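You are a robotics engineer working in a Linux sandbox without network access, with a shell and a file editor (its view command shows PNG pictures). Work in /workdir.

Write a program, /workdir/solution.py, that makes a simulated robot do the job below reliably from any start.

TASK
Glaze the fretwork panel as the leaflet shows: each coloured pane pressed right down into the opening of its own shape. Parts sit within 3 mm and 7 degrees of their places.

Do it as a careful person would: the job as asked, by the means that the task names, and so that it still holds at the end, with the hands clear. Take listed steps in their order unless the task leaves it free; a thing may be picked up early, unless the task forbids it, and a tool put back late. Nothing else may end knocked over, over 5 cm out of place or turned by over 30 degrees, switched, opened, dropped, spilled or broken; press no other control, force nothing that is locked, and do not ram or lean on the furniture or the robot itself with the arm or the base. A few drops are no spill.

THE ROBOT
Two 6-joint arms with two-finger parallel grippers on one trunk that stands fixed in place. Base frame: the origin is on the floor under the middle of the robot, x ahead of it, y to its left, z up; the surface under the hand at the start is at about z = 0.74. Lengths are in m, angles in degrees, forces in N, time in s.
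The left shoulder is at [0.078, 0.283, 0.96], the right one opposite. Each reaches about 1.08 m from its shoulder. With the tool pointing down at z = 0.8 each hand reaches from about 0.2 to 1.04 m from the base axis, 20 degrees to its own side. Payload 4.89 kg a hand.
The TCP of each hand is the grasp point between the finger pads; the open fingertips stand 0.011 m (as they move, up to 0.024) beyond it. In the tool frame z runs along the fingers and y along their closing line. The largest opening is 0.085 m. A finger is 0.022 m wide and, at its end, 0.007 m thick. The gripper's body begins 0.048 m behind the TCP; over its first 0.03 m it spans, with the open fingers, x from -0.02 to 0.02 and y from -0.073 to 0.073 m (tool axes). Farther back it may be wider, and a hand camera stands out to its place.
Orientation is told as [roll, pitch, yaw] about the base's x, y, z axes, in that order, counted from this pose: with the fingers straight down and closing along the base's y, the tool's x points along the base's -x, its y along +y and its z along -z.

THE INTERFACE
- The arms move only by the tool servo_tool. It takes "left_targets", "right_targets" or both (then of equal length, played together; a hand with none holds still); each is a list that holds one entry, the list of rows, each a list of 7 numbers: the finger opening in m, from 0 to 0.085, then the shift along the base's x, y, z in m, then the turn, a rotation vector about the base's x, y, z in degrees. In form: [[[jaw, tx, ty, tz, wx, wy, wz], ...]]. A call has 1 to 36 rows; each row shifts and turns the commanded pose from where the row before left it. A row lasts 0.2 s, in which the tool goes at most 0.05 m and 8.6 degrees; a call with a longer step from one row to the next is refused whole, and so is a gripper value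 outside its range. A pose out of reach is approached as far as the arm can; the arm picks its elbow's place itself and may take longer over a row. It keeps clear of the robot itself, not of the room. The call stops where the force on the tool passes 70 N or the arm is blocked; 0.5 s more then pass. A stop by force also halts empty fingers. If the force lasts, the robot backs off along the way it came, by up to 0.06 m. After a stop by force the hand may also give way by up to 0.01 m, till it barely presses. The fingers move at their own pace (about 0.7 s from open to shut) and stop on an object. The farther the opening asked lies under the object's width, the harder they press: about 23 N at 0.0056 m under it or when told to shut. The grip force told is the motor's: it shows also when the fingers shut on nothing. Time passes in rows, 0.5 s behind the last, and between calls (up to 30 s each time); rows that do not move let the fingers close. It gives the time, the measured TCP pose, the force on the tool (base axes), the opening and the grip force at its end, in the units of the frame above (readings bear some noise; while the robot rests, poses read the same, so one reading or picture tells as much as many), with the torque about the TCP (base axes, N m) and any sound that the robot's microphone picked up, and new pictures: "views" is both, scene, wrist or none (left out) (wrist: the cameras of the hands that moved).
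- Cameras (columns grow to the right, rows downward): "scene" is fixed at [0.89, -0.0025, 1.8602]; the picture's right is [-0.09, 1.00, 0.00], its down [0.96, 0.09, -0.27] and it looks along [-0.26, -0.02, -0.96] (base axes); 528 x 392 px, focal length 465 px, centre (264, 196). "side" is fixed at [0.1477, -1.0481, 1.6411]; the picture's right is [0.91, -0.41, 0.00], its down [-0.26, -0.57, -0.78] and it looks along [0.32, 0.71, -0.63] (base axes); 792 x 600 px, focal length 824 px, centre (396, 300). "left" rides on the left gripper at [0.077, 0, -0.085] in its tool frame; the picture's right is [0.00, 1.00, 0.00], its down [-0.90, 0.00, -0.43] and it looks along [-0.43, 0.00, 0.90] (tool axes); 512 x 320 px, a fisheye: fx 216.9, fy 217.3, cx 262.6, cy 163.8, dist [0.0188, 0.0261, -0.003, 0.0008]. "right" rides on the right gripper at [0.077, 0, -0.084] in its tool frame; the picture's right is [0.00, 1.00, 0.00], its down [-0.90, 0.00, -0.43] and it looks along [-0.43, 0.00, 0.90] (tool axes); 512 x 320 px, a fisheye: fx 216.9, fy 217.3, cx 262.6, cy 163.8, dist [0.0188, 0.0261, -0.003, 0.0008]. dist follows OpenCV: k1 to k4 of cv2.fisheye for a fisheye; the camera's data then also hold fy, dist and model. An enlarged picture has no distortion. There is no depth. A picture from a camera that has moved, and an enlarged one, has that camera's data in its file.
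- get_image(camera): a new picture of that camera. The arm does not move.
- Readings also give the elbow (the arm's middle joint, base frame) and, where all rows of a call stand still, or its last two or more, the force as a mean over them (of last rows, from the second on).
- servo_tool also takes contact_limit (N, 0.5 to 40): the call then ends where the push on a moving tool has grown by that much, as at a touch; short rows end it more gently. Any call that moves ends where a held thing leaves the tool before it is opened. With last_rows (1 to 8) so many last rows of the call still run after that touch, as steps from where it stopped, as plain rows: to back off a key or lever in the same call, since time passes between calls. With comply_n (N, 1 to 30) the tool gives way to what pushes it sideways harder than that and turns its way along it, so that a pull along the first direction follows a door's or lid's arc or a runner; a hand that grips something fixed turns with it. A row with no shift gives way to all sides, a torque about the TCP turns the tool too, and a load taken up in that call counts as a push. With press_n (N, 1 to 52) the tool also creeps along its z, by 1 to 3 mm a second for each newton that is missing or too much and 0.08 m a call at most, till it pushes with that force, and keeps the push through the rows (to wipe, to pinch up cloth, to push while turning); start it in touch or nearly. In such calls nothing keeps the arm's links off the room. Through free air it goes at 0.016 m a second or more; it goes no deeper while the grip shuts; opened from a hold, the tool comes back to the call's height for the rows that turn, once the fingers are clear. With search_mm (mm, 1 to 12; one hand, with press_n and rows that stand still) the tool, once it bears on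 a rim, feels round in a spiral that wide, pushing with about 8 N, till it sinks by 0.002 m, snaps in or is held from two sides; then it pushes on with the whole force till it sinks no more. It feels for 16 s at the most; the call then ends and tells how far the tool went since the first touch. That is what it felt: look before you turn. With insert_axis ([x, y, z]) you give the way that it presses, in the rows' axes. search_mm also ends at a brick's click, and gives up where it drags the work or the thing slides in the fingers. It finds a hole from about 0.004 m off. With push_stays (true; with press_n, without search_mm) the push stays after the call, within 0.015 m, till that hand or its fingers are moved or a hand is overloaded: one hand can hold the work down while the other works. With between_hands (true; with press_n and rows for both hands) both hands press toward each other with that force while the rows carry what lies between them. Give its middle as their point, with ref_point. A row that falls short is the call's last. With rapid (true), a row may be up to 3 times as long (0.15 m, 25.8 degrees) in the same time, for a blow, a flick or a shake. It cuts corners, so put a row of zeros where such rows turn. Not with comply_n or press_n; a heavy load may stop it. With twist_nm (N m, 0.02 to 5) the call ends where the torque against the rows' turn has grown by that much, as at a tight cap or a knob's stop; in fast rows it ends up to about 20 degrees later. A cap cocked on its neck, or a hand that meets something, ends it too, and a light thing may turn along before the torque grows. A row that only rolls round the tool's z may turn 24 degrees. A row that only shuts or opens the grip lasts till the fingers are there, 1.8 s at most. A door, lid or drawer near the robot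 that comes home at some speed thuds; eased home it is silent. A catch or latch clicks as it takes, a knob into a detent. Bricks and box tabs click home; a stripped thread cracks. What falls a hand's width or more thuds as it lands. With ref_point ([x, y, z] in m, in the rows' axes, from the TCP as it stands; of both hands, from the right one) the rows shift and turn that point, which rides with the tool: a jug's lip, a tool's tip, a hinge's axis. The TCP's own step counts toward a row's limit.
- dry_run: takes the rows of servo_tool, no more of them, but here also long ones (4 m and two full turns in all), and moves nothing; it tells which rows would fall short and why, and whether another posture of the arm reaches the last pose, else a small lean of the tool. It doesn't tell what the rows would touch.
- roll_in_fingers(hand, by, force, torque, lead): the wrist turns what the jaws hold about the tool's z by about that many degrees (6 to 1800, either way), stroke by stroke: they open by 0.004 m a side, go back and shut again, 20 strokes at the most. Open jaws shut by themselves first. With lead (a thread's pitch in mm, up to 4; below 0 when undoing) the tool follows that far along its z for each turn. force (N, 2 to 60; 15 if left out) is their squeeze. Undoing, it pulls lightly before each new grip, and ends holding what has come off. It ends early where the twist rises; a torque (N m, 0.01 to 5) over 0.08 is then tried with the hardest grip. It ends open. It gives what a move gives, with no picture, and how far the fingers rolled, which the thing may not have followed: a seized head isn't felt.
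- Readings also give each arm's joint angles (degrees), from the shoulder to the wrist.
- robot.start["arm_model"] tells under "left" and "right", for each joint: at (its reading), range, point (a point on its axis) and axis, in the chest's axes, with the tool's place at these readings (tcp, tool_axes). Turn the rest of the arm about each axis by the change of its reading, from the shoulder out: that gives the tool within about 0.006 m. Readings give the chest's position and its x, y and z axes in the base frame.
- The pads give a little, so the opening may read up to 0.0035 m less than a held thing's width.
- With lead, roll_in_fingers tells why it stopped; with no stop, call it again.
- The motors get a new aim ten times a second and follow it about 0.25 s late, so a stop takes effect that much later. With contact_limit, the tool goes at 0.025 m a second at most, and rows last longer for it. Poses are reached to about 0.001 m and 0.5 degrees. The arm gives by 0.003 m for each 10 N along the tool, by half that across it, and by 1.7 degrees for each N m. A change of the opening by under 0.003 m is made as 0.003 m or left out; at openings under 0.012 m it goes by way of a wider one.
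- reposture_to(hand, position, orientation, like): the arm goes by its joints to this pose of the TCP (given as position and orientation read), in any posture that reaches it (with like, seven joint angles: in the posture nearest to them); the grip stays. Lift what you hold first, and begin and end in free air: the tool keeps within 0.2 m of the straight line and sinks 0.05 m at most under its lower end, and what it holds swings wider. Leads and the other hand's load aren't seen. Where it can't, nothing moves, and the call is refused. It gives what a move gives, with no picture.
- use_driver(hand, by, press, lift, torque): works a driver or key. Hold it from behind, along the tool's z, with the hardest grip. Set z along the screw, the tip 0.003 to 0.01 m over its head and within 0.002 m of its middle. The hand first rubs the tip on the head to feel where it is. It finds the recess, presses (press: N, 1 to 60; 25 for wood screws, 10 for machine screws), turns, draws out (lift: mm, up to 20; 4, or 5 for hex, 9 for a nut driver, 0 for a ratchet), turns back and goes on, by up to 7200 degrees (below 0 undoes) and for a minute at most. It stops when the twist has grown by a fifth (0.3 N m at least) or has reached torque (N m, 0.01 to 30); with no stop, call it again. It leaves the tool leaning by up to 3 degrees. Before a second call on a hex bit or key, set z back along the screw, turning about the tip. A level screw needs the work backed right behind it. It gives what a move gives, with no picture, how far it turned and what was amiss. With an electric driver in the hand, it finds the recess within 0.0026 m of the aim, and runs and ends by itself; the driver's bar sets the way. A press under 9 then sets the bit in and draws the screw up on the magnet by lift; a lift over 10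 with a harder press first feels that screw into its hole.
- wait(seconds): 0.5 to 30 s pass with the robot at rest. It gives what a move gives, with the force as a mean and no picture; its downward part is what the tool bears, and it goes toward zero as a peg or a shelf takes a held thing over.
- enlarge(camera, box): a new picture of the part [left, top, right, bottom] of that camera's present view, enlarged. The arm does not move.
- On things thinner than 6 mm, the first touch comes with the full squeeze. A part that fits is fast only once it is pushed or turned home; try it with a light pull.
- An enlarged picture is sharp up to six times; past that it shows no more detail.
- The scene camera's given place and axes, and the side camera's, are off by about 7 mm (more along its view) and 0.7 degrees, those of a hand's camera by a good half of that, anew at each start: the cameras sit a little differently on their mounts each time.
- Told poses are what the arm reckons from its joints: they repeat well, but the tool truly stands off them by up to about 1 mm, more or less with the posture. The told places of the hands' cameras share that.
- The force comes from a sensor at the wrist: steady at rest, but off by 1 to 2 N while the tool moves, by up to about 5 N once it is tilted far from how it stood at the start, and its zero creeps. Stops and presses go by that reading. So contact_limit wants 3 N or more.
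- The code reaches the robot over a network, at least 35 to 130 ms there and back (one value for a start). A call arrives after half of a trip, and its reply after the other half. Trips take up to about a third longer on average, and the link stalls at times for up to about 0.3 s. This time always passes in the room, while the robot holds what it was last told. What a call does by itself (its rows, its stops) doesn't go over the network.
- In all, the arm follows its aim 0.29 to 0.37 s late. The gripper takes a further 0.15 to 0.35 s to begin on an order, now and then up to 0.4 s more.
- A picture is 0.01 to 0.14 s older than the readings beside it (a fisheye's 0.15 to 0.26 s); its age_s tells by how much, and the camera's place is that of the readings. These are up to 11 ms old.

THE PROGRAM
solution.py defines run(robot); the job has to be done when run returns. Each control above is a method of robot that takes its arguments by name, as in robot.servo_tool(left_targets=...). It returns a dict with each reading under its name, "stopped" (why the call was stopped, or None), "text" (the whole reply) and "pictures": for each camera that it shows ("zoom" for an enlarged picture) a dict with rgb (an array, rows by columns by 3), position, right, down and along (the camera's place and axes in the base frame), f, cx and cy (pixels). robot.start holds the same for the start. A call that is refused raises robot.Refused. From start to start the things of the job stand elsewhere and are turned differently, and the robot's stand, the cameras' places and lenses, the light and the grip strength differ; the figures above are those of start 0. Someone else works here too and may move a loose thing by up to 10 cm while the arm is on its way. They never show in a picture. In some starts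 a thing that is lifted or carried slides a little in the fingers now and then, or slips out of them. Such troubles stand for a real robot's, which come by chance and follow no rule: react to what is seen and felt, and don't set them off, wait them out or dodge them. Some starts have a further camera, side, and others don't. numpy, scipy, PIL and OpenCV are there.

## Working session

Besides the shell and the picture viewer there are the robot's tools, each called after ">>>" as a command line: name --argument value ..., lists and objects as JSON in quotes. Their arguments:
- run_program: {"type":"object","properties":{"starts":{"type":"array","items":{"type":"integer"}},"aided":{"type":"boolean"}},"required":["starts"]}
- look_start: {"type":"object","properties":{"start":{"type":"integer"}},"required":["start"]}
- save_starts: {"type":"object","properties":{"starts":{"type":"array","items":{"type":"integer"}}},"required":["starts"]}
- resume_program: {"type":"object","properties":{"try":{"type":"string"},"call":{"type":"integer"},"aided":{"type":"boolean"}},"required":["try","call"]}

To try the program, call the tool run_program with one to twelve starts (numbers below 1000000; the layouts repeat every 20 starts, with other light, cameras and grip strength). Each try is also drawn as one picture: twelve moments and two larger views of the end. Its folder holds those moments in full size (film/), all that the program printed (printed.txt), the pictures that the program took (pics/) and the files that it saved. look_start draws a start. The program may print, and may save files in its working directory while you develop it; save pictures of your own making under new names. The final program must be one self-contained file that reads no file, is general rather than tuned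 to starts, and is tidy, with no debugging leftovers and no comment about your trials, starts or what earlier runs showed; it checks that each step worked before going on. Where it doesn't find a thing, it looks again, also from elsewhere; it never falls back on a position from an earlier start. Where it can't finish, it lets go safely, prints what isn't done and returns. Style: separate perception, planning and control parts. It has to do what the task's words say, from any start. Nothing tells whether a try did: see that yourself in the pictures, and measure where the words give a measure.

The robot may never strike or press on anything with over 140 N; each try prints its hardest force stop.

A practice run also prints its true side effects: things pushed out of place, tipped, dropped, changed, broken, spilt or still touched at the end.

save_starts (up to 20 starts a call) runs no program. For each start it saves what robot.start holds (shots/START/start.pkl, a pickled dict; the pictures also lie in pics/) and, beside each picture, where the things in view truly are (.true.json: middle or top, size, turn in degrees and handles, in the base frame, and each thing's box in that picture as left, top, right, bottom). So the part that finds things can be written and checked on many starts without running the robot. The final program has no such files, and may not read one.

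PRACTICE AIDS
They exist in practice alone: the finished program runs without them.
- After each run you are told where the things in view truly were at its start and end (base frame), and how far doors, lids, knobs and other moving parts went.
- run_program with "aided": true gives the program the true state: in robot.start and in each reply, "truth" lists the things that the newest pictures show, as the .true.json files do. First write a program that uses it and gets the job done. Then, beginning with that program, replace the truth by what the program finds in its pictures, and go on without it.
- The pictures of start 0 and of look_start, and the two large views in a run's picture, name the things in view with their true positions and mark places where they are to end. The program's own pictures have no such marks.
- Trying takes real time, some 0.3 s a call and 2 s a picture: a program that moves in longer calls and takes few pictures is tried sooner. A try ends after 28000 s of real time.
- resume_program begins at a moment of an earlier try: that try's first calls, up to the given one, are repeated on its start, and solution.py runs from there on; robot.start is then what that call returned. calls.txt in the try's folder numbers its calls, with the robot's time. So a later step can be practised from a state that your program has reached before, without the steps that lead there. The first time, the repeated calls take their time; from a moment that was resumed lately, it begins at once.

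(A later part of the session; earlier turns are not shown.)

View /workdir/runs/009_start0/film.png

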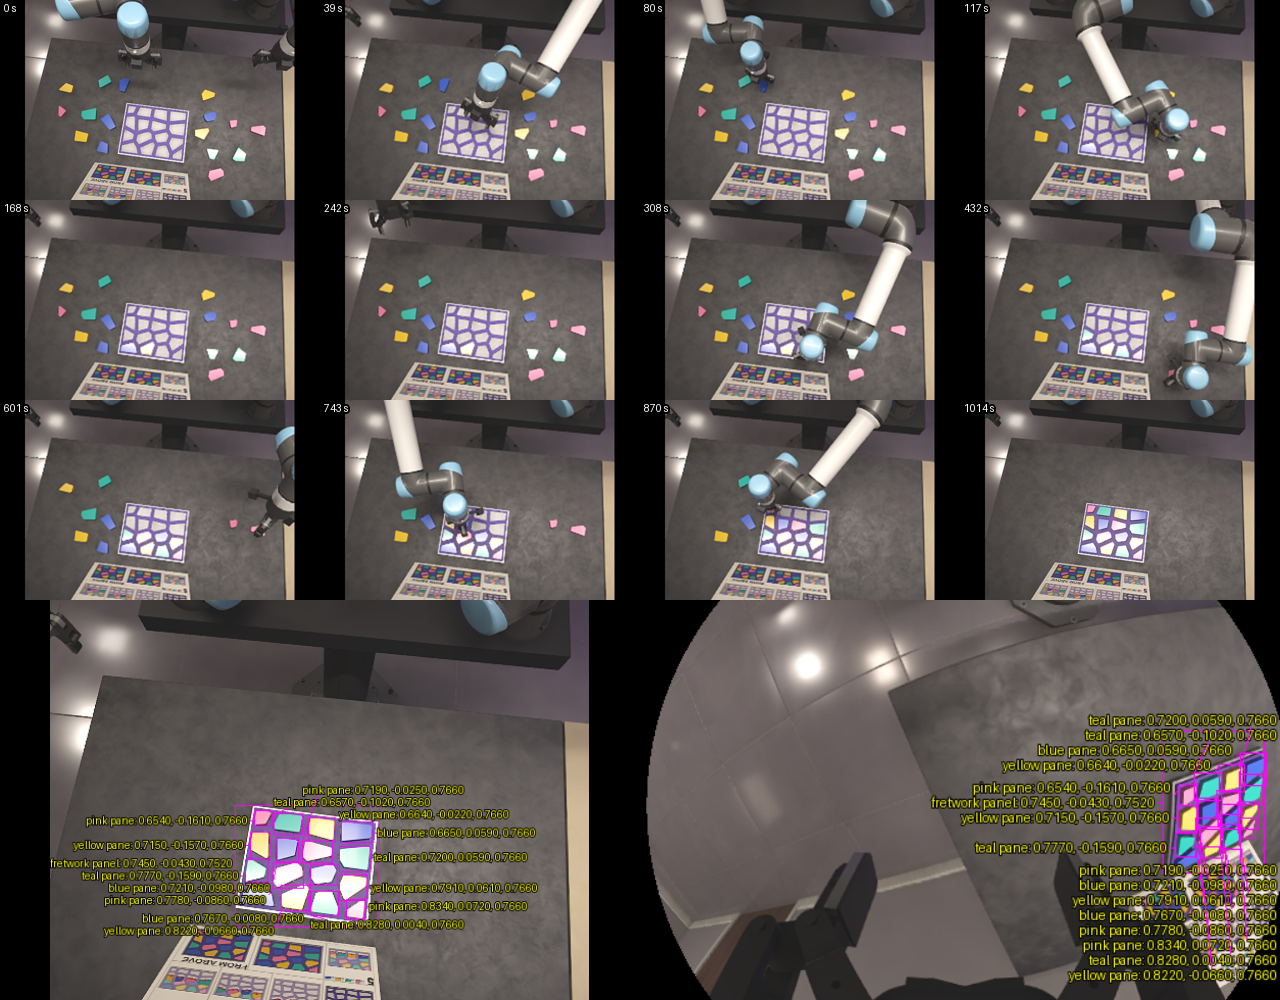

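```bash
cd /workdir; ls; wc -l src/*; cat src/10_kit.py src/20_perception.py
```

```text
build.sh
dev
pics
runs
shots
solution.py
src
start0
  234 src/10_kit.py
  349 src/20_perception.py
  337 src/30_planning.py
   86 src/40_control.py
  306 src/50_job.py
 1312 total
"""Glaze the fretwork panel: set each pane into its own opening and press it home.

Lengths are in metres and angles in degrees.  A pose is a 4 x 4 matrix in the base frame.
"""
from dataclasses import dataclass, field
from functools import cache
from itertools import product

import cv2
import numpy as np
from scipy.ndimage import gaussian_filter1d, map_coordinates
from scipy.optimize import least_squares
from scipy.spatial.transform import Rotation

MM = 0.001


# ======================================================================================
# Geometry
# ======================================================================================

def pose_of(place=(0.0, 0.0, 0.0), roll=0.0, pitch=0.0, yaw=0.0):
    pose = np.eye(4)
    pose[:3, :3] = Rotation.from_euler("xyz", [roll, pitch, yaw], degrees=True).as_matrix()
    pose[:3, 3] = place
    return pose


def small_motion(vector):
    """The pose for a shift (m) and a rotation vector (rad)."""
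    pose = np.eye(4)
    pose[:3, :3] = cv2.Rodrigues(np.asarray(vector[3:], float))[0]
    pose[:3, 3] = vector[:3]
    return pose


def shifted(pose, by):
    pose = pose.copy()
    pose[:3, 3] += by
    return pose


def raised(pose, by):
    return shifted(pose, (0.0, 0.0, by))


def at_height(pose, height):
    return raised(pose, height - pose[2, 3])


def inverse(pose):
    return np.linalg.inv(pose)


def apply(pose, points):
    return np.asarray(points) @ pose[:3, :3].T + pose[:3, 3]


def at_level(points, z=0.0):
    """Points of the plane as points in space."""
    points = np.asarray(points, float)
    return np.concatenate([points, np.broadcast_to(z, points.shape[:-1])[..., None]], -1)


def unit(vectors):
    return vectors / np.maximum(np.linalg.norm(vectors, axis=-1, keepdims=True), 1e-12)


def wrap(angle):
    return (angle + 180.0) % 360.0 - 180.0


def yaw_of(pose):
    return np.degrees(np.arctan2(pose[1, 0], pose[0, 0]))


def tilt_of(pose):
    return np.degrees(np.arccos(np.clip(pose[2, 2], -1.0, 1.0)))


def difference(a, b):
    """How far two poses are apart: (distance, angle)."""
    turn = Rotation.from_matrix(a[:3, :3].T @ b[:3, :3]).magnitude()
    return np.linalg.norm(a[:3, 3] - b[:3, 3]), np.degrees(turn)


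def edge_normals(polygon):
    """Outward normals of a counter-clockwise polygon."""
    along = unit(np.roll(polygon, -1, 0) - polygon)
    return np.column_stack([along[:, 1], -along[:, 0]])


def inset(polygon, by):
    normals = edge_normals(polygon)
    offsets = (normals * polygon).sum(1) - by
    return np.array([np.linalg.solve(normals[[i - 1, i]], offsets[[i - 1, i]])
                     for i in range(len(polygon))])


def edge_points(polygon, spacing, trim=0.0):
    """Evenly spaced points on the edges, `trim` short of the corners, and their normals."""
    points, normals = [], []
    for a, b, normal in zip(polygon, np.roll(polygon, -1, 0), edge_normals(polygon)):
        length = np.linalg.norm(b - a)
        count = max(1, round((length - 2 * trim) / spacing))
        steps = trim + (np.arange(count) + 0.5) * (length - 2 * trim) / count
        points.append(a + np.outer(steps / length, b - a))
        normals.append(np.tile(normal, (count, 1)))
    return np.vstack(points), np.vstack(normals)


def distance_to_polygon(points, polygon):
    """Distance of each point from a convex polygon; below zero inside."""
    edges = np.roll(polygon, -1, 0) - polygon
    offsets = points[:, None, :] - polygon
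    share = np.clip((offsets * edges).sum(2) / (edges ** 2).sum(1), 0.0, 1.0)
    distance = np.linalg.norm(offsets - share[..., None] * edges, axis=2).min(1)
    inside = ((offsets * edge_normals(polygon)).sum(2) < 0).all(1)
    return np.where(inside, -distance, distance)


def rectangle(half_x, half_y):
    return np.array([(-1, -1), (1, -1), (1, 1), (-1, 1)]) * (half_x, half_y)


COMPASS = np.column_stack([np.cos(np.radians(np.arange(360))), np.sin(np.radians(np.arange(360)))])


# ======================================================================================
# The kit, as the leaflet draws it
# ======================================================================================

# Steps 2 to 5 of the leaflet, in its order: each pane's colour and the corners of its
# opening, in mm from the middle of the fret as the view "from above" shows it.
STEPS = (
    (("blue", ((70.0, 80.4), (86.8, 60.7), (136.9, 79.8), (136.9, 106.9), (60.1, 106.9))),
     ("yellow", ((-10.7, 58.4), (-0.6, 46.9), (53.2, 79.7), (43.0, 106.9), (-2.2, 106.9))),
     ("teal", ((-81.5, 89.3), (-61.8, 53.8), (-26.2, 62.5), (-18.5, 106.9), (-80.8, 106.9))),
     ("pink", ((-136.9, 57.9), (-97.5, 91.3), (-96.9, 106.9), (-136.9, 106.9)))),
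    (("teal", ((90.1, 23.3), (136.9, 4.5), (136.9, 62.7), (92.0, 45.4))),
     ("pink", ((10.7, 12.4), (25.2, 2.3), (73.9, 22.5), (76.1, 48.5), (61.3, 65.9), (6.7, 32.6))),
     ("blue", ((-68.4, 9.4), (-56.7, -5.7), (-5.7, 12.8), (-9.8, 32.8), (-22.1, 47.0),
               (-59.6, 37.7))),
     ("yellow", ((-136.9, 36.8), (-136.9, 16.1), (-83.3, 15.8), (-74.5, 43.6), (-91.9, 75.0)))),
    (("yellow", ((97.8, -54.0), (105.0, -60.3), (136.9, -53.9), (136.9, -12.8), (89.8, 6.1))),
     ("blue", ((30.3, -49.6), (81.0, -49.9), (73.8, 5.1), (32.0, -12.2))),
     ("pink", ((-51.1, -41.4), (14.1, -50.8), (16.0, -10.9), (2.3, -1.3), (-51.3, -20.8))),
     ("teal", ((-136.9, -57.6), (-67.2, -41.6), (-67.4, -17.9), (-81.3, -0.2), (-136.9, 0.1)))),
    (("pink", ((98.4, -106.9), (136.9, -106.9), (136.9, -70.4), (108.6, -75.9))),
     ("teal", ((26.3, -106.9), (81.4, -106.9), (93.2, -71.5), (87.2, -66.0), (28.1, -65.7))),
     ("yellow", ((-47.1, -106.9), (10.2, -106.9), (12.0, -66.7), (-50.2, -57.8))),
     ("blue", ((-136.9, -106.9), (-63.2, -106.9), (-66.3, -57.9), (-136.9, -74.0)))),
)
HUES = {"yellow": 48.0, "teal": 170.0, "blue": 226.0, "pink": 335.0}
FRET_HUE = 260.0

FRET = rectangle(145 * MM, 115 * MM)
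PANEL = rectangle(151 * MM, 121 * MM)
PANEL_HEIGHT = 23 * MM                        # the panel's frame is the middle of the fret's top
OPENING_DEPTH = 6.5 * MM
PANE_HEIGHT = 20 * MM
PANE_PLAY = 0.75 * MM
PANE_CORNER = 4 * MM
PANE_BEVEL = 1.2 * MM
SEATED_TOP = 13 * MM                          # a seated pane's top over the fret

LEAFLET_WIDTH, LEAFLET_LENGTH, LEAFLET_SLOPE = 0.425, 0.302, 60.5
TABLE_HEIGHT = 0.74                           # roughly; the panel tells it exactly


class Pane:
    """A pane's shape.  Its frame is the middle of its top, turned as the panel when seated."""

    def __init__(self, step, colour, corners):
        self.name = f"{colour} pane of step {step}"
        self.step, self.colour = step, colour
        self.opening = np.array(corners) * MM
        moments = cv2.moments(np.array(corners, np.float32))
        middle = np.array([moments["m10"], moments["m01"]]) / moments["m00"] * MM
        self.seat = pose_of((*middle, SEATED_TOP))
        # The outline is this polygon grown by the radius of the corners.
        self.core = inset(self.opening, PANE_PLAY + PANE_CORNER) - middle
        self.extent = (self.core @ COMPASS.T).max(0) + PANE_CORNER
        straight, normals = edge_points(self.core, 1 * MM)
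        arcs = COMPASS[::15]
        self.normals = np.vstack([normals, arcs])
        self.outline = np.vstack([straight, self.core[(self.core @ arcs.T).argmax(0)]])
        self.outline = self.outline + PANE_CORNER * self.normals

    def distance(self, pose, points):
        """How far points of the base's x-y plane are from this pane lying at `pose`."""
        local = apply(inverse(pose), at_level(points, pose[2, 3]))[:, :2]
        return distance_to_polygon(local, self.core) - PANE_CORNER


PANES = [Pane(step, *entry) for step, row in enumerate(STEPS, 2) for entry in row]


# ======================================================================================
# The hand
# ======================================================================================
# Its frame stands at the TCP, with z up the fingers, y along their closing line and the
# camera towards -x.

CAMERA = np.array([-0.077, 0.0, 0.0845])
FINGERS_BEGIN = 4.0       # the angle below a picture's middle at which the fingers show
WIDEST = 0.085
PAD_WIDTH, PAD_THICKNESS = 22 * MM, 6.5 * MM
FINGER_WIDTH, FINGER_THICKNESS = 15 * MM, 13 * MM


def tip_length(gap):
    """How far the fingertips stand beyond the TCP: they swing out as they shut."""
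    return np.sqrt(0.0575 ** 2 - (gap / 2 - 0.0055) ** 2) - 0.033


def line_of_sight(angle):
    """The direction `angle` from that of the fingers, away from the camera's side."""
    return np.array([np.sin(np.radians(angle)), 0.0, -np.cos(np.radians(angle))])


FINGER_SPHERES = 4


def hand_spheres(gap):
    """Spheres that enclose the fingers, then the knuckles, body, wrist and camera."""
    spheres = [(0, side * (gap / 2 + 6 * MM), z, radius)
               for z, radius in ((-0.01, 0.014), (0.018, 0.018)) for side in (-1, 1)]
    spheres += [(0, -0.05, 0.06, 0.026), (0, 0.05, 0.06, 0.026), (0, 0, 0.09, 0.045),
                (0, 0, 0.15, 0.05), (0, 0, 0.2, 0.055), (0, 0, 0.26, 0.065),
                (-0.083, 0, 0.095, 0.034), (-0.05, 0, 0.12, 0.03)]
    return np.array(spheres)[:, :3], np.array(spheres)[:, 3]


# ======================================================================================
# Perception
# ======================================================================================

class View:
    """One picture with its camera; `mount` corrects the camera's told pose."""

    def __init__(self, picture, mount=np.eye(4)):
        axes = np.column_stack([picture["right"], picture["down"], picture["along"]])
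        self.told = pose_of(picture["position"])
        self.told[:3, :3] = Rotation.from_matrix(axes).as_matrix()
        self.camera = self.told @ mount
        self.focal = np.array([picture["f"], picture.get("fy", picture["f"])])
        self.centre = np.array([picture["cx"], picture["cy"]]) - 0.5
        self.fisheye = picture["dist"] if picture.get("model") == "fisheye" else None
        self.rgb = white_balanced(picture["rgb"])

    @property
    def place(self):
        return self.camera[:3, 3]

    def project(self, points, camera=None):
        camera = self.camera if camera is None else camera
        local = (points - camera[:3, 3]) @ camera[:3, :3]
        if self.fisheye is None:
            return self.centre + self.focal * local[..., :2] / np.maximum(local[..., 2:], 1e-6)
        angle = np.arctan2(np.linalg.norm(local[..., :2], axis=-1), local[..., 2])[..., None]
        bent = angle * np.polyval([*self.fisheye[::-1], 1.0], np.minimum(angle, 1.5) ** 2)
        return self.centre + self.focal * bent * unit(local[..., :2])

    def shows(self, pixels, border=1.0):
        size = np.array(self.rgb.shape[1::-1])
        return ((pixels >= border) & (pixels <= size - 1 - border)).all(-1)

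    def downward(self, points):
        """How far below the picture's middle points appear, as an angle."""
        local = (points - self.place) @ self.camera[:3, :3]
        return np.degrees(np.arctan2(local[..., 1], local[..., 2]))

    def shows_clear(self, points, limit=FINGERS_BEGIN):
        """Whether a hand's camera shows points above what the hand itself hides."""
        return self.shows(self.project(points), 4) & (self.downward(points) < limit)

    def from_above(self, low, high, height, grain):
        """The picture laid on a level plane: (colours, places); rows run along y."""
        x, y = np.meshgrid(np.arange(low[0], high[0], grain), np.arange(low[1], high[1], grain))
        places = at_level(np.dstack([x, y]), height)
        pixels = np.clip(self.project(places), -10, 5000).astype(np.float32)
        return cv2.remap(self.rgb, pixels, None, cv2.INTER_LINEAR), places


def white_balanced(rgb):
    image = np.asarray(rgb, np.float32)
    top, low = image.max(2), image.min(2)
    grey = (top - low < 0.22 * top) & (top > 50) & (top < 245)
    if grey.sum() < 500:
        return image
    cast = np.median(image[grey] / image[grey].mean(1, keepdims=True), 0)
    return image / cast.astype(np.float32)


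def hue_and_saturation(rgb):
    red, green, blue = np.moveaxis(rgb, -1, 0)
    a, b = red - (green + blue) / 2, (green - blue) * 0.866
    return np.degrees(np.arctan2(b, a)), np.hypot(a, b) / (rgb.max(-1) + 20)


def likeness(rgb, hue, tolerance):
    """Saturation in the given hue; it falls to zero `tolerance` degrees away."""
    own, saturation = hue_and_saturation(rgb)
    return saturation * np.clip(1 - (wrap(own - hue) / tolerance) ** 2, 0, None)


def sample(image, pixels):
    if image.ndim == 3:
        return np.stack([sample(image[..., k], pixels) for k in range(3)], -1)
    return map_coordinates(image, [pixels[..., 1], pixels[..., 0]], order=1, mode="nearest")


# ---- Searching the table for a flat pattern ------------------------------------------

SEARCH_LOW, SEARCH_HIGH, SEARCH_GRAIN = np.array([0.1, -0.8]), np.array([1.45, 0.8]), 3 * MM


def best_place(evidence, height, frame, lit, unlit, yaws):
    """Where a pattern best fits a plane's evidence (from 0 to 1): (score, pose).

    Within the polygon `frame` the evidence is expected in `lit`, but not in `unlit`.
    """
    half = int(np.linalg.norm(frame, axis=1).max() / SEARCH_GRAIN) + 2

    def match(yaw):
        def filled(polygons):
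            mask = np.zeros((2 * half + 1, 2 * half + 1), np.uint8)
            for polygon in polygons:
                corners = apply(pose_of(yaw=yaw), at_level(polygon))[:, :2] / SEARCH_GRAIN + half
                cv2.fillConvexPoly(mask, np.int32(np.round(corners * 16)), 1, shift=4)
            return mask > 0
        inside = filled(lit) & ~filled(unlit)
        outside = filled([frame]) & ~inside
        pattern = np.float32(inside / inside.sum() - outside / outside.sum())
        scores = cv2.matchTemplate(np.float32(evidence), pattern, cv2.TM_CCORR)
        _, score, _, corner = cv2.minMaxLoc(scores)
        return score, yaw, corner

    rough = max(match(yaw) for yaw in yaws)[1]
    score, yaw, corner = max(match(rough + turn) for turn in np.arange(-3, 3.1, 0.5))
    place = SEARCH_LOW + (np.array(corner) + half) * SEARCH_GRAIN
    return score, pose_of((*place, height), yaw=yaw)


def find_panel(view, height):
    """Search a picture for the fret's pattern: (score, rough pose)."""
    colours, _ = view.from_above(SEARCH_LOW, SEARCH_HIGH, height, SEARCH_GRAIN)
    purple = np.clip(likeness(colours, FRET_HUE, 25) / 0.2, 0, 1)
    openings = [inset(pane.opening, 1.5 * MM) for pane in PANES]
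    return best_place(purple, height, inset(FRET, -9 * MM), [FRET], openings, range(0, 360, 4))


def find_leaflet(view, panel):
    """Search a picture for the leaflet's white lower edge: (score, pose with x to the back)."""
    table = panel[2, 3] - PANEL_HEIGHT
    colours, places = view.from_above(SEARCH_LOW, SEARCH_HIGH, table, SEARCH_GRAIN)
    local = np.abs(apply(inverse(panel), places)[..., :2])
    on_panel = (local < PANEL.max(0) + 10 * MM).all(-1)
    around = (local < PANEL.max(0) + 60 * MM).all(-1) & ~on_panel
    level = colours.min(2)
    dark, white = np.percentile(level[around], 40), np.percentile(level[on_panel], 80)
    paper = np.clip((level - dark) / max(0.7 * (white - dark), 20), 0, 1) * ~on_panel
    margin = rectangle(5 * MM, LEAFLET_WIDTH / 2) + (6 * MM, 0)
    frame = rectangle(12 * MM, LEAFLET_WIDTH / 2 + 30 * MM) - (1 * MM, 0)
    return best_place(paper, table, frame, [margin], [], range(-44, 45, 2))


# ---- Fitting a known outline to the edges in a picture -------------------------------

@dataclass
class Fit:
    pose: np.ndarray
    points: np.ndarray      # the model's edge points that the picture bears out
    share: float            # their share of the edge points within the picture


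def falling_edges(image, pixels, outward, reach):
    """Where the image falls most steeply along each normal: (offset, slope), in pixels."""
    steps = np.arange(-np.ceil(reach) - 3, np.ceil(reach) + 3.1, 0.5)
    line = pixels[:, None] + steps[:, None] * outward[:, None]
    side = outward[:, None, ::-1] * (1, -1)
    profile = sum(sample(image, line + k * side) for k in (-1.5, 0, 1.5)) / 3
    fall = -2 * gaussian_filter1d(profile, 2.0, axis=1, order=1)
    best = fall[:, 5:-5].argmax(1) + 5
    before, peak, after = (fall[np.arange(len(best)), best + k] for k in (-1, 0, 1))
    between = np.clip(0.5 * (before - after) / np.minimum(before - 2 * peak + after, -1e-9), -1, 1)
    return steps[best] + 0.5 * between, np.where((peak >= before) & (peak >= after), peak, 0.0)


def fit_outline(view, image, guess, spread, reach, edges, is_edge):
    """Move `guess` till the model's edges lie on those of the image.

    `spread` is how far each of the six coordinates is expected to be off, `reach` how far
    an edge is sought at first, `edges` gives the points and normals that are seen at a
    pose, and `is_edge` vets what was found.
    """
    motion = np.zeros(6)
    for reach in np.geomspace(reach, 1 * MM, 2 + int(np.log2(reach / MM))):
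        pose = guess @ small_motion(motion * spread)
        points, normals = edges(pose)
        pixels = view.project(apply(pose, points))
        within = view.shows(pixels, 4)
        if within.sum() < 30:
            return Fit(guess, points[:0], 0.0)
        points, normals, pixels = points[within], normals[within], pixels[within]
        along = view.project(apply(pose, points + MM * np.cross((0, 0, 1), normals))) - pixels
        across = view.project(apply(pose, points + MM * normals)) - pixels
        outward = unit(along[:, ::-1] * (1, -1))
        outward *= np.sign((outward * across).sum(1))[:, None]
        pixel_size = MM / np.median(np.linalg.norm(along, axis=1))
        offset, slope = falling_edges(image, pixels, outward, reach / pixel_size)
        found = pixels + offset[:, None] * outward
        good = is_edge(pose, points, found, outward, slope)

        def misses(motion):
            moved = view.project(apply(guess @ small_motion(motion * spread), points))
            return ((moved - found) * outward).sum(1) * pixel_size

        def cost(motion):
            miss = misses(motion)[good] / (reach / 5)
            capped = np.sign(miss) * np.sqrt(np.log1p(miss ** 2)) * reach / 5
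            return np.concatenate([capped / (0.4 * MM), motion])

        motion = least_squares(cost, motion, max_nfev=15).x
    good &= np.abs(misses(motion)) < max(0.4 * MM, 0.8 * pixel_size)
    return Fit(guess @ small_motion(motion * spread), points[good], good.mean())


def spread_of(sideways, up, tilt, turn):
    return np.array([sideways, sideways, up, *np.radians([tilt, tilt, turn])])


def fit_panel(view, guess, empty, spread, reach, limit=FINGERS_BEGIN):
    """Fit the panel's pose to the white floors of the `empty` panes' openings."""
    rims = [edge_points(pane.opening, 1.5 * MM, 2.5 * MM) for pane in empty]
    rim, normals = (at_level(np.vstack(part)) for part in zip(*rims))

    def edges(pose):
        wall_seen = ((apply(inverse(pose), view.place) - rim) * normals).sum(1) < 0
        clear = view.shows_clear(apply(pose, rim), limit)
        return (rim - np.outer(wall_seen, (0, 0, OPENING_DEPTH)))[clear], normals[clear]

    def is_edge(pose, points, found, outward, slope):
        wall = view.project(apply(pose, at_level(points[:, :2]))) - view.project(apply(pose, points))
        fret = sample(view.rgb, found + wall + 4 * outward)
        floor = sample(view.rgb, found - 4 * outward)
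        return ((slope > 3) & (likeness(fret, FRET_HUE, 25) > 0.1)
                & (hue_and_saturation(floor)[1] < 0.2))

    return fit_outline(view, view.rgb.min(2), guess, spread, reach, edges, is_edge)


def fit_pane(view, pane, guess, spread, reach, height=PANE_HEIGHT, on_table=False):
    """Fit a pane's pose to its outline; `height` is how much of its side stands free."""
    outline, normals = at_level(pane.outline), at_level(pane.normals)
    face = sample(view.rgb, view.project(apply(guess, np.vstack([0.8 * outline, 0.4 * outline]))))
    hue, saturation = hue_and_saturation(face)
    off = wrap(hue - HUES[pane.colour])
    clear = (np.abs(off) < 25) & (saturation > 0.15)
    own_hue = HUES[pane.colour] + (np.median(off[clear]) if clear.sum() > 10 else 0.0)
    image = likeness(view.rgb, own_hue, 28 if pane.colour == "blue" else 45)
    if on_table:    # where glare washes the colour out, the pane is brighter than the table
        image = image + 0.6 * view.rgb.min(2) / 255

    def edges(pose):
        side_seen = ((apply(inverse(pose), view.place) - outline) * normals).sum(1) > 0
        return at_level(pane.outline, -np.where(side_seen, height, PANE_BEVEL)), normals

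    def is_edge(pose, points, found, outward, slope):
        return slope > 0.015

    return fit_outline(view, image, guess, spread, reach, edges, is_edge)


def fit_held_pane(view, pane, guess, hand, tips):
    """Fit a held pane, which may have slid along the pads or swung round their closing line."""
    steady = fit_pane(view, pane, guess, spread_of(3 * MM, 0.4 * MM, 0.2, 3), 5 * MM)
    loose = spread_of(5 * MM, 5 * MM, 8, 4)
    slid = fit_pane(view, pane, steady.pose, loose, 4 * MM)
    if slid.share < 0.75:
        pivot = hand @ pose_of((0, 0, 5 * MM - tips))
        for x, z, pitch in product((-8 * MM, 0, 8 * MM), (0, -6 * MM), (-24, -12, 0, 12, 24)):
            start = pivot @ pose_of((x, 0, z), pitch=pitch) @ inverse(pivot) @ guess
            slid = max(slid, fit_pane(view, pane, start, loose, 7 * MM), key=lambda fit: fit.share)
    change = inverse(steady.pose) @ slid.pose
    has_slid = abs(change[2, 3]) > 2.5 * MM or tilt_of(change) > 4 or slid.share > steady.share + 0.15
    return slid if has_slid and slid.share > steady.share else steady


def is_seated(view, pane, seat):
    fit = fit_pane(view, pane, seat, spread_of(2 * MM, 0.3 * MM, 0.1, 3), 4 * MM, SEATED_TOP)
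    distance, angle = difference(fit.pose, seat)
    return fit.share > 0.45 and distance < 2.5 * MM and angle < 5


def calibrate(sightings):
    """From (view, panel fit) pairs of one hand: (camera mount, panel pose, error in pixels)."""
    start = sightings[0][1].pose
    start = pose_of(start[:3, 3], yaw=yaw_of(start))
    spread = np.concatenate([spread_of(5 * MM, 5 * MM, 0.5, 0.5), spread_of(0.02, 0.01, 0.1, 3)])
    marks = [fit.points[np.linspace(0, len(fit.points) - 1, 24).astype(int)] for _, fit in sightings]

    def unpack(x):
        return small_motion((x * spread)[:6]), start @ small_motion((x * spread)[6:])

    def misses(x):
        mount, panel = unpack(x)
        return np.concatenate([
            view.project(apply(panel, points), view.told @ mount)
            - view.project(apply(fit.pose, points))
            for (view, fit), points in zip(sightings, marks)]).ravel()

    x = least_squares(lambda x: np.concatenate([misses(x), x]), np.zeros(12)).x
    return *unpack(x), np.sqrt(np.mean(misses(x) ** 2))


# ---- Telling the panes apart ---------------------------------------------------------

@dataclass
class Blob:
    """A coloured patch of a pane's size, and the pane whose outline it is nearest to."""
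    pane: Pane
    pose: np.ndarray
    misfit: float
    whole: bool


def match_outline(extent, panes):
    """The pane, place and turn that best give a convex outline's extent in all directions."""
    turns = (np.arange(360)[None, :] - np.arange(360)[:, None]) % 360
    matches = []
    for pane in panes:
        rest = extent - pane.extent[turns]
        place = rest @ COMPASS / 180
        rest = rest - place @ COMPASS.T
        misfit = np.sqrt(rest.var(1) + 0.25 * rest.mean(1) ** 2)
        yaw = misfit.argmin()
        matches.append((misfit[yaw], pane, place[yaw], yaw))
    return min(matches, key=lambda match: match[0])


def find_panes(view, middle, radius, top, grain, limit=FINGERS_BEGIN):
    """All pane-like patches near `middle`, taking them to lie flat with their tops at `top`."""
    low = np.asarray(middle[:2]) - radius
    colours, places = view.from_above(low, low + 2 * radius, top - PANE_BEVEL, grain)
    seen = view.shows_clear(places, limit)
    if seen.sum() < 500:
        return []
    colours = cv2.GaussianBlur(colours, (0, 0), 0.7)
    brightness = colours.max(2)
    table = np.percentile(brightness[seen], 45)
    hue, saturation = hue_and_saturation(colours)
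    glare = seen & (brightness > table + 0.4 * (255 - table)) & (saturation < 0.3)
    rim = cv2.dilate(np.uint8(np.pad(~seen[1:-1, 1:-1], 1, constant_values=True)), None) > 0
    shrink = (view.place[2] - top + PANE_BEVEL) / (view.place[2] - top + PANE_HEIGHT)
    blobs = []
    for colour, own_hue in HUES.items():
        near = np.abs(wrap(hue - own_hue)) < (18 if colour == "blue" else 32)
        tinted = seen & near & (saturation > 0.06)
        coloured = tinted & (saturation > 0.2)
        for mask in (coloured, coloured | glare):
            count, labels, stats, _ = cv2.connectedComponentsWithStats(np.uint8(mask), connectivity=4)
            for label in range(1, count):
                if not 300 < stats[label, cv2.CC_STAT_AREA] * (grain / MM) ** 2 < 9000:
                    continue
                patch = labels == label
                if tinted[patch].mean() < 0.1:
                    continue
                hull = cv2.convexHull(cv2.findNonZero(np.uint8(patch)))[:, 0] * grain + low
                extent = (hull @ COMPASS.T).max(0) + 0.2 * grain
                # On the side towards the camera the outline is that of the pane's foot.
                foot = (extent - (1 - shrink) * (COMPASS @ view.place[:2])) / shrink
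                misfit, pane, place, yaw = match_outline(
                    np.minimum(extent, foot), [pane for pane in PANES if pane.colour == colour])
                blobs.append(Blob(pane, pose_of((*place, top), yaw=yaw), misfit, not rim[patch].any()))
    kept = []
    for blob in sorted(blobs, key=lambda blob: (not blob.whole, blob.misfit)):
        if all(difference(blob.pose, other.pose)[0] > 20 * MM for other in kept):
            kept.append(blob)
    return kept
```

```bash
cd /workdir; cat src/30_planning.py src/40_control.py
```

```text
# ======================================================================================
# Planning
# ======================================================================================

GRIP_DEPTH = 10 * MM          # how far the fingertips reach down a pane's side
CARRY_CLEARANCE = 12 * MM     # under a carried pane, over the seated ones
LOOK_HEIGHT = 55 * MM         # over a grasp, for the last look at the pane
RELEASE = 2.5 * MM            # how far each finger opens between seated panes
LEANS = (0, 12, 22, 32, -12, -22)
MAKESHIFT = 10.0              # the cost of a grip that is only good to fetch a pane nearer


@dataclass
class Scene:
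    """What is known of the work place."""
    panel: np.ndarray
    leaflet: np.ndarray = None
    loose: dict = field(default_factory=dict)         # pane: where it was last seen
    seated: list = field(default_factory=list)
    on_table: list = field(default_factory=list)      # places where things were seen to stand

    @property
    def table(self):
        return self.panel[2, 3] - PANEL_HEIGHT

    @property
    def lying_top(self):
        return self.table + PANE_HEIGHT

    @property
    def seated_top(self):
        return self.panel[2, 3] + SEATED_TOP

    @property
    def carry_top(self):
        highest = max([self.seated_top] + [pose[2, 3] for pose in self.loose.values()])
        return highest + CARRY_CLEARANCE + PANE_HEIGHT

    @property
    def empty(self):
        return [pane for pane in PANES if pane not in self.seated]

    def seat(self, pane):
        return self.panel @ pane.seat

    def from_panel(self, points):
        local = apply(inverse(self.panel), at_level(points[..., :2], self.panel[2, 3]))
        return distance_to_polygon(local[..., :2].reshape(-1, 2), PANEL).reshape(points.shape[:-1])

    def from_leaflet(self, points):
        """How far points are from the leaflet, its stand, and the wall it may stand against."""
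        slope = np.radians(LEAFLET_SLOPE)
        height, depth = LEAFLET_LENGTH * np.sin(slope), LEAFLET_LENGTH * np.cos(slope)
        if self.leaflet is None:
            return points[..., 2] - self.table - height
        x, y, z = np.moveaxis(apply(inverse(self.leaflet), points), -1, 0)
        outside = np.stack([z * np.cos(slope) - x * np.sin(slope), np.abs(y) - LEAFLET_WIDTH / 2, z - height])
        beyond = np.linalg.norm(np.maximum(outside[:2], 0), axis=0)
        return np.minimum(np.maximum(outside.max(0), np.where(beyond > 0, beyond, -1)), depth - x)

    def room(self, points, but):
        """How far points are, seen from above, from what stands as high as they are."""
        flat = points.reshape(-1, 3)
        room = np.where(flat[:, 2] < self.panel[2, 3] + 1 * MM, self.from_panel(flat), np.inf)
        others = {**self.loose, **{pane: self.seat(pane) for pane in self.seated}}
        for pane, pose in others.items():
            if pane is not but and np.linalg.norm(flat[:, :2] - pose[:2, 3], axis=1).min() < 0.1:
                lower = flat[:, 2] < pose[2, 3] + 1 * MM + 0.04 * np.sin(np.radians(tilt_of(pose)))
                room = np.minimum(room, np.where(lower, pane.distance(pose, flat[:, :2]), np.inf))
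        return room.reshape(points.shape[:-1])

    def free_spots(self, but):
        """Places on the table with room for a pane and the fingers round it."""
        known = np.float32([*self.on_table, *apply(self.panel, at_level(PANEL))[:, :2]])
        hull = cv2.convexHull(known)[:, 0].astype(float)
        axes = (np.arange(low, high, 0.03) for low, high in zip(hull.min(0), hull.max(0)))
        spots = np.array(list(product(*axes)))
        spots = at_level(spots[distance_to_polygon(spots, hull) < 0], self.table)
        return spots[(self.room(spots, but) > 0.06) & (self.from_leaflet(spots) > 0.08), :2]


class Arm:
    """What one arm can reach without touching the leaflet."""

    def __init__(self, start, side):
        model = start["arm_model"][side]
        points, across = np.array(model["point"]), np.array(model["axis"][1])
        upper, fore = (link - (link @ across) * across for link in np.diff(points[2:5], axis=0))
        self.side, self.sign = side, 1 if side == "left" else -1
        self.shoulder = points[0] + start["chest position"]
        self.offset = (points[6] - points[0]) @ across
        self.span = np.linalg.norm(upper) + np.linalg.norm(fore)
        self.wrist_link = abs((points[6] - points[5]) @ model["axis"][5])
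        self.tool_length = abs((model["tcp"] - points[5]) @ model["axis"][6])
        self.most_twist = min(np.abs(model["range"][6])) - 8
        self.rest = pose_of((0.42, 0.55 * self.sign, 1.08), yaw=20 * self.sign)

    def heading(self, places):
        x, y, _ = np.moveaxis(places - self.shoulder, -1, 0)
        return np.arctan2(y, x) - np.arcsin(np.clip(self.offset / np.hypot(x, y), -1, 1))

    def posture(self, poses):
        """For hand poses: (how much farther the elbow could stretch, the wrist's twist)."""
        up = poses[..., :3, 2]
        wrist = poses[..., :3, 3] + self.tool_length * up
        heading = self.heading(wrist)
        across = np.stack([-np.sin(heading), np.cos(heading), 0 * heading], -1)
        outward = unit(np.cross(across, up))
        stretch = wrist - self.wrist_link * outward - self.offset * across - self.shoulder
        twist = np.arctan2((poses[..., :3, 1] * outward).sum(-1), (poses[..., :3, 0] * outward).sum(-1))
        return self.span - np.linalg.norm(stretch, axis=-1), np.degrees(twist)

    def strain(self, scene, poses, gap):
        """How awkward hand poses are: zero at ease, infinite where they can't be taken."""
        centres, radii = hand_spheres(gap)
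        centres = centres @ np.swapaxes(poses[..., :3, :3], -1, -2) + poses[..., None, :3, 3]
        leaflet = (scene.from_leaflet(centres) - radii).min(-1)
        height = (centres[..., 2] - radii)[..., FINGER_SPHERES:].min(-1) - scene.seated_top
        slack, twist = self.posture(poses)
        crossing = -self.sign * poses[..., 1, 3]
        possible = ((slack > 8 * MM) & (np.abs(twist) < self.most_twist) & (leaflet > 6 * MM)
                    & (height > 6 * MM) & (crossing < 0.3))
        strain = (np.maximum(0, 1 - slack / 0.04) + np.maximum(0, 1 - leaflet / 0.03)
                  + 0.5 * (twist / 180) ** 2 + np.maximum(0, crossing - 0.1) / 0.2)
        return np.where(possible, strain, np.inf)

    def allows(self, scene, poses, gap):
        return np.isfinite(self.strain(scene, np.asarray(poses), gap)).all()

    def line(self, start, end, step=0.04):
        """Poses from `start` to `end`, one for each row, turning the way that the wrist can."""
        def parts(pose):
            swing = unit(np.cross((0, 0, 1), pose[:3, 2])) * np.radians(tilt_of(pose))
            yaw = yaw_of(small_motion((0, 0, 0, *-swing)) @ pose)
            heading = np.degrees(self.heading(pose[:3, 3] + self.tool_length * pose[:3, 2]))
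            yaw = heading + wrap(yaw - heading)
            return np.array([*pose[:3, 3], yaw, *swing @ pose_of(yaw=yaw)[:3, :3]])

        first, change = parts(start), parts(end) - parts(start)
        turn = abs(change[3]) + np.degrees(np.linalg.norm(change[4:]))
        count = int(max(np.linalg.norm(change[:3]) / step, turn / 8)) + 1
        stages = first + np.outer(np.arange(1, count + 1) / count, change)
        return [pose_of(stage[:3], yaw=stage[3]) @ small_motion((0, 0, 0, *stage[4:])) for stage in stages]

    def route(self, scene, start, end, gap):
        """Poses that lead to `end`; where need be, by a way nearer to the robot."""
        farthest = max(start[0, 3], end[0, 3])
        for limit in [farthest, *np.arange(farthest - 0.03, 0.4, -0.03)]:
            stops = [shifted(pose, (min(0, limit - pose[0, 3]), 0, 0)) for pose in (start, end)]
            poses = [start]
            for stop in stops + [end]:
                if not np.allclose(stop, poses[-1]):
                    poses += self.line(poses[-1], stop)
            # The first rows may lead out of a tight place.
            if len(poses) < 3 or self.allows(scene, poses[2:], gap):
                return poses[1:] or [end]
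        return None

    def viewpoint(self, scene, target, distance, turn=0.0, more_lean=0.0):
        """A pose for the empty hand from which its camera shows `target` clear of the fingers."""
        def leaning(lean):
            heading = np.degrees(self.heading(target))
            pose = pose_of(pitch=-lean, yaw=heading) @ pose_of(yaw=turn)
            return shifted(pose, target - apply(pose, CAMERA + distance * line_of_sight(8.0)))

        for lean in range(0, 50, 6):
            if self.allows(scene, [leaning(lean), leaning(lean + more_lean)], WIDEST):
                return leaning(lean + more_lean)
        return None


# ---- Grips ---------------------------------------------------------------------------

@dataclass
class Grip:
    hand: np.ndarray      # the hand's pose in the pane's frame
    width: float
    cost: float

    def fingers(self, opening):
        """Points round the ends of the fingers, in the pane's frame; each is `opening` off it."""
        inner = self.width / 2 + opening
        points = [(x * half, y * (inner + out), height - tip_length(2 * inner))
                  for half, out, heights in ((PAD_WIDTH / 2, 0.0, (0, 10 * MM)),
                                             (PAD_WIDTH / 2, PAD_THICKNESS, (0, 10 * MM)),
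                                             (FINGER_WIDTH / 2, FINGER_THICKNESS, (6 * MM, 14 * MM)))
                  for x, y, height in product((-1, -0.5, 0, 0.5, 1), (-1, 1), heights)]
        return apply(self.hand, points)


def pinches(pane):
    """The firm ways to pinch a pane: (closing direction, place along the pads, cost)."""
    normals, following = edge_normals(pane.core), np.roll(pane.core, -1, 0)
    for i, normal in enumerate(normals):
        along = np.array([normal[1], -normal[0]])
        low, high = sorted([pane.core[i] @ along, following[i] @ along])
        corner = pane.core[(pane.core @ normal).argmin()] @ along
        margin = min(corner - low, high - corner)
        if margin > 1 * MM:
            yield normal, np.clip(0, corner - 4 * MM, corner + 4 * MM), max(0, 1 - margin / (6 * MM))
        for j in range(i):
            wedge = np.degrees(np.arccos(np.clip(-normal @ normals[j], -1, 1)))
            closing = unit(normal - normals[j])
            along = np.array([closing[1], -closing[0]])
            spans = np.sort([[pane.core[k] @ along, following[k] @ along] for k in (i, j)])
            low, high = spans[:, 0].max() + 6 * MM, spans[:, 1].min() - 6 * MM
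            if wedge < 26 and low < high:
                yield closing, np.clip(0, low, high), wedge / 10 + MAKESHIFT * (wedge > 12)


@cache
def grips_of(pane):
    grips = []
    for closing, place, cost in pinches(pane):
        along = np.array([closing[1], -closing[0]])
        across = pane.outline[np.abs(pane.outline @ along - place) <= PAD_WIDTH / 2] @ closing
        width, middle = np.ptp(across), place * along + (across.max() + across.min()) / 2 * closing
        if width > WIDEST - 8 * MM:
            continue
        for flip, lean in product((0, 180), LEANS):
            depth = GRIP_DEPTH - 0.35 * PAD_WIDTH * np.sin(np.radians(abs(lean)))
            yaw = np.degrees(np.arctan2(along[1], along[0])) + flip
            hand = pose_of((*middle, -depth), pitch=lean, yaw=yaw) @ pose_of((0, 0, tip_length(width)))
            grips.append(Grip(hand, width, cost + abs(place) / 0.015 + max(lean / 20, -lean / 10)))
    return grips


def holding_strain(scene, arm, pane, pose, rise):
    """For each grip on a pane at `pose`, the arm's strain there and `rise` higher."""
    hands = pose @ np.array([grip.hand for grip in grips_of(pane)])
    higher = hands + (pose_of((0, 0, rise)) - np.eye(4))
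    gap = max(grip.width for grip in grips_of(pane)) + 5 * MM
    return np.maximum(arm.strain(scene, hands, gap), arm.strain(scene, higher, gap))


def finger_room(scene, pane, pose, opening):
    """For each grip on a pane at `pose`, how clear the opened fingers stay of other things."""
    points = apply(pose, [grip.fingers(opening) for grip in grips_of(pane)])
    on_table = points[..., 2].min(1) < scene.table + 2 * MM
    return np.where(on_table, -1.0, scene.room(points, pane).min(1))


def cramping(room, least, ample):
    return np.where(room < least, np.inf, 2 * np.maximum(0, (ample - room) / (ample - least)))


# ---- Moving a pane -------------------------------------------------------------------

@dataclass
class Transfer:
    arm: Arm
    grip: Grip
    jaw: float                  # the opening with which the fingers go down round the pane
    stopover: np.ndarray        # where it is put down for another grip; None: into its opening


def plan_transfer(scene, arms, pane, shunned):
    """The best way to take a pane to its opening, or else to a place from where that is easy."""
    grips, pose, seat = grips_of(pane), scene.loose[pane], scene.seat(pane)
    room = finger_room(scene, pane, pose, 3 * MM)
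    own = np.array([grip.cost + 1.5 * shunned.count(index) for index, grip in enumerate(grips)])
    tight = cramping(finger_room(scene, pane, seat, RELEASE), -1.5 * MM, 1.5 * MM)
    tight[[grip.cost > MAKESHIFT for grip in grips]] = np.inf
    taking = {arm: own + cramping(room, 1 * MM, 8 * MM)
              + holding_strain(scene, arm, pane, pose, LOOK_HEIGHT) for arm in arms}
    seating = {arm: tight + holding_strain(scene, arm, pane, seat, LOOK_HEIGHT) for arm in arms}

    def best_way(goal, putting, stopover):
        ways = [(cost, arm, index) for arm in arms
                for index, cost in enumerate(taking[arm] + putting[arm]) if np.isfinite(cost)]
        for _, arm, index in sorted(ways, key=lambda way: way[0])[:12]:
            grip = grips[index]
            ends = (at_height(place, scene.carry_top) @ grip.hand for place in (pose, goal))
            if arm.route(scene, *ends, grip.width):
                opening = 3 * MM + np.clip(room[index] / 2, 0, 5 * MM)
                return Transfer(arm, grip, min(WIDEST, grip.width + 2 * opening), stopover)
        return None

    transfer = best_way(seat, seating, None) if tilt_of(pose) < 3 else None
    if transfer:
        return transfer
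    middle = (pose[:2, 3] + seat[:2, 3]) / 2 - (0.25, 0)
    for spot in sorted(scene.free_spots(pane), key=lambda spot: np.linalg.norm(spot - middle))[:40]:
        options = []
        for yaw in range(0, 360, 20):
            stopover = pose_of((*spot, scene.lying_top), yaw=yaw)
            there = {arm: holding_strain(scene, arm, pane, stopover, LOOK_HEIGHT) for arm in arms}
            cost = (min((taking[arm] + there[arm]).min() for arm in arms)
                    + min((own + there[arm] + seating[arm]).min() for arm in arms))
            if np.isfinite(cost):
                options.append((cost + abs(wrap(yaw - yaw_of(pose))) / 360, stopover, there))
        for _, stopover, there in sorted(options, key=lambda option: option[0]):
            transfer = best_way(stopover, there, stopover)
            if transfer:
                return transfer
    return None


def plan_set_down(scene, arm, pane, hand, held, gap):
    """Where a pane that is `held` in the hand can be laid on the table again."""
    now = hand @ held
    spots = sorted(scene.free_spots(pane), key=lambda spot: np.linalg.norm(spot - now[:2, 3]))
    level = pose_of(yaw=yaw_of(now))
    for posture, spot in product((level, now), spots[:60]):
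        goal = shifted(posture, (*spot, scene.lying_top) - posture[:3, 3])
        over = at_height(goal, now[2, 3]) @ inverse(held)
        if arm.allows(scene, [goal @ inverse(held), over], gap) and arm.route(scene, hand, over, gap):
            return goal
    return None


def plan_panel_view(scene, arm, over, gap):
    """The pose nearest to `over` in which the camera shows an empty opening past the held pane."""
    sight = over[:3, :3] @ line_of_sight(2.0)
    poses = []
    for pane, rise in product(scene.empty, (0.0, 0.03, 0.07)):
        camera = apply(raised(over, rise), CAMERA)
        seen = camera + sight * (scene.panel[2, 3] - camera[2]) / sight[2]
        shift = (*(scene.seat(pane)[:2, 3] - seen[:2]), rise)
        poses.append((np.linalg.norm(shift[:2]) + 2 * rise, shifted(over, shift)))
    for _, pose in sorted(poses, key=lambda entry: entry[0]):
        if arm.allows(scene, pose, gap):
            return pose
    return over


def survey_spots(scene, near):
    """Where to look for panes: round `near` first, the table's far parts last."""
    def ring(offsets):
        spots = [scene.panel[:2, 3] + offset for offset in offsets]
        return sorted(spots, key=lambda spot: np.linalg.norm(spot - near))

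    spots = [near, *ring(product((-0.22, 0.07), (-0.36, 0.36))), *ring([(-0.3, 0.0)]),
             *ring([*product((-0.22, 0.07), (-0.62, 0.62)), *product((-0.45, 0.25), (-0.36, 0.36))])]
    return [np.array([*spot, scene.lying_top]) for spot in spots if spot[0] > 0.3]


# ======================================================================================
# Control
# ======================================================================================

class Setback(Exception):
    """A step didn't work out."""


class Hand:
    """Moves one hand, and keeps its latest readings."""

    def __init__(self, robot, side):
        self.robot, self.side = robot, side
        self.arm = Arm(robot.start, side)
        self.mount = np.eye(4)
        self.jaw = WIDEST
        self.note(robot.start)
        self.lens = View(robot.start["pictures"][side])
        self.camera_in_hand = inverse(self.pose) @ self.lens.told

    def note(self, reply):
        self.pose = pose_of(reply[f"{self.side}_position"], *reply[f"{self.side}_orientation"])
        self.gap = reply[f"{self.side}_finger_gap"]

    @property
    def holding(self):
        return self.jaw == 0.0 and self.gap > 12 * MM

    def follow(self, poses, rest=1, **options):
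        """Go through poses, one in each row, and rest for some rows; returns why it stopped early."""
        stages = [self.pose, *poses]
        stages += stages[-1:] * rest
        rows = []
        for before, after in zip(stages, stages[1:]):
            turn = Rotation.from_matrix(after[:3, :3] @ before[:3, :3].T).as_rotvec(degrees=True)
            rows.append([float(value) for value in (self.jaw, *(after - before)[:3, 3], *turn)])
        for first in range(0, len(rows), 36):
            reply = self.robot.servo_tool(**{f"{self.side}_targets": [rows[first:first + 36]]}, **options)
            self.note(reply)
            if reply["stopped"]:
                return reply["stopped"]
        return None

    def travel(self, poses, rest=2):
        stopped = self.follow(poses, rest)
        if stopped:
            raise Setback(stopped)
        distance, angle = difference(self.pose, poses[-1])
        if distance > 8 * MM or angle > 4:
            raise Setback(f"the {self.side} hand didn't get where it was sent")

    def rise(self, by, rest=1):
        self.travel(self.arm.line(self.pose, raised(self.pose, by), 0.02), rest)

    def settle_at(self, pose):
        """Go a short way, and take out what is left of the error."""
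        self.travel(self.arm.line(self.pose, pose, 0.01))
        for _ in range(3):
            if np.abs(pose - self.pose)[:2, 3].max() < 0.7 * MM and difference(self.pose, pose)[1] < 0.7:
                break
            self.travel([pose], rest=1)

    def feel_down(self, depth, force, step=2 * MM):
        """Go straight down till something pushes back; returns whether it did."""
        poses = self.arm.line(self.pose, raised(self.pose, -depth), step)
        return self.follow(poses, contact_limit=force) is not None

    def set_jaw(self, opening):
        self.jaw = opening
        self.follow([], rest=5)

    def glance(self):
        """The camera's whole picture."""
        return View(self.robot.get_image(camera=self.side)["pictures"][self.side], self.mount)

    def look_at(self, points):
        """An enlarged picture that takes in the points."""
        pixels = self.lens.project(points, self.pose @ self.camera_in_hand)
        size = np.array(self.lens.rgb.shape[1::-1])
        first, last = np.maximum(self.lens.centre - 175, 0), np.minimum(self.lens.centre + 175, size)
        low = np.clip(pixels.min(0), first, last - 40)
        high = np.clip(pixels.max(0), low + 40, last)
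        reply = self.robot.enlarge(camera=self.side, box=[int(value) for value in (*low, *high)])
        return View(reply["pictures"]["zoom"], self.mount)
```

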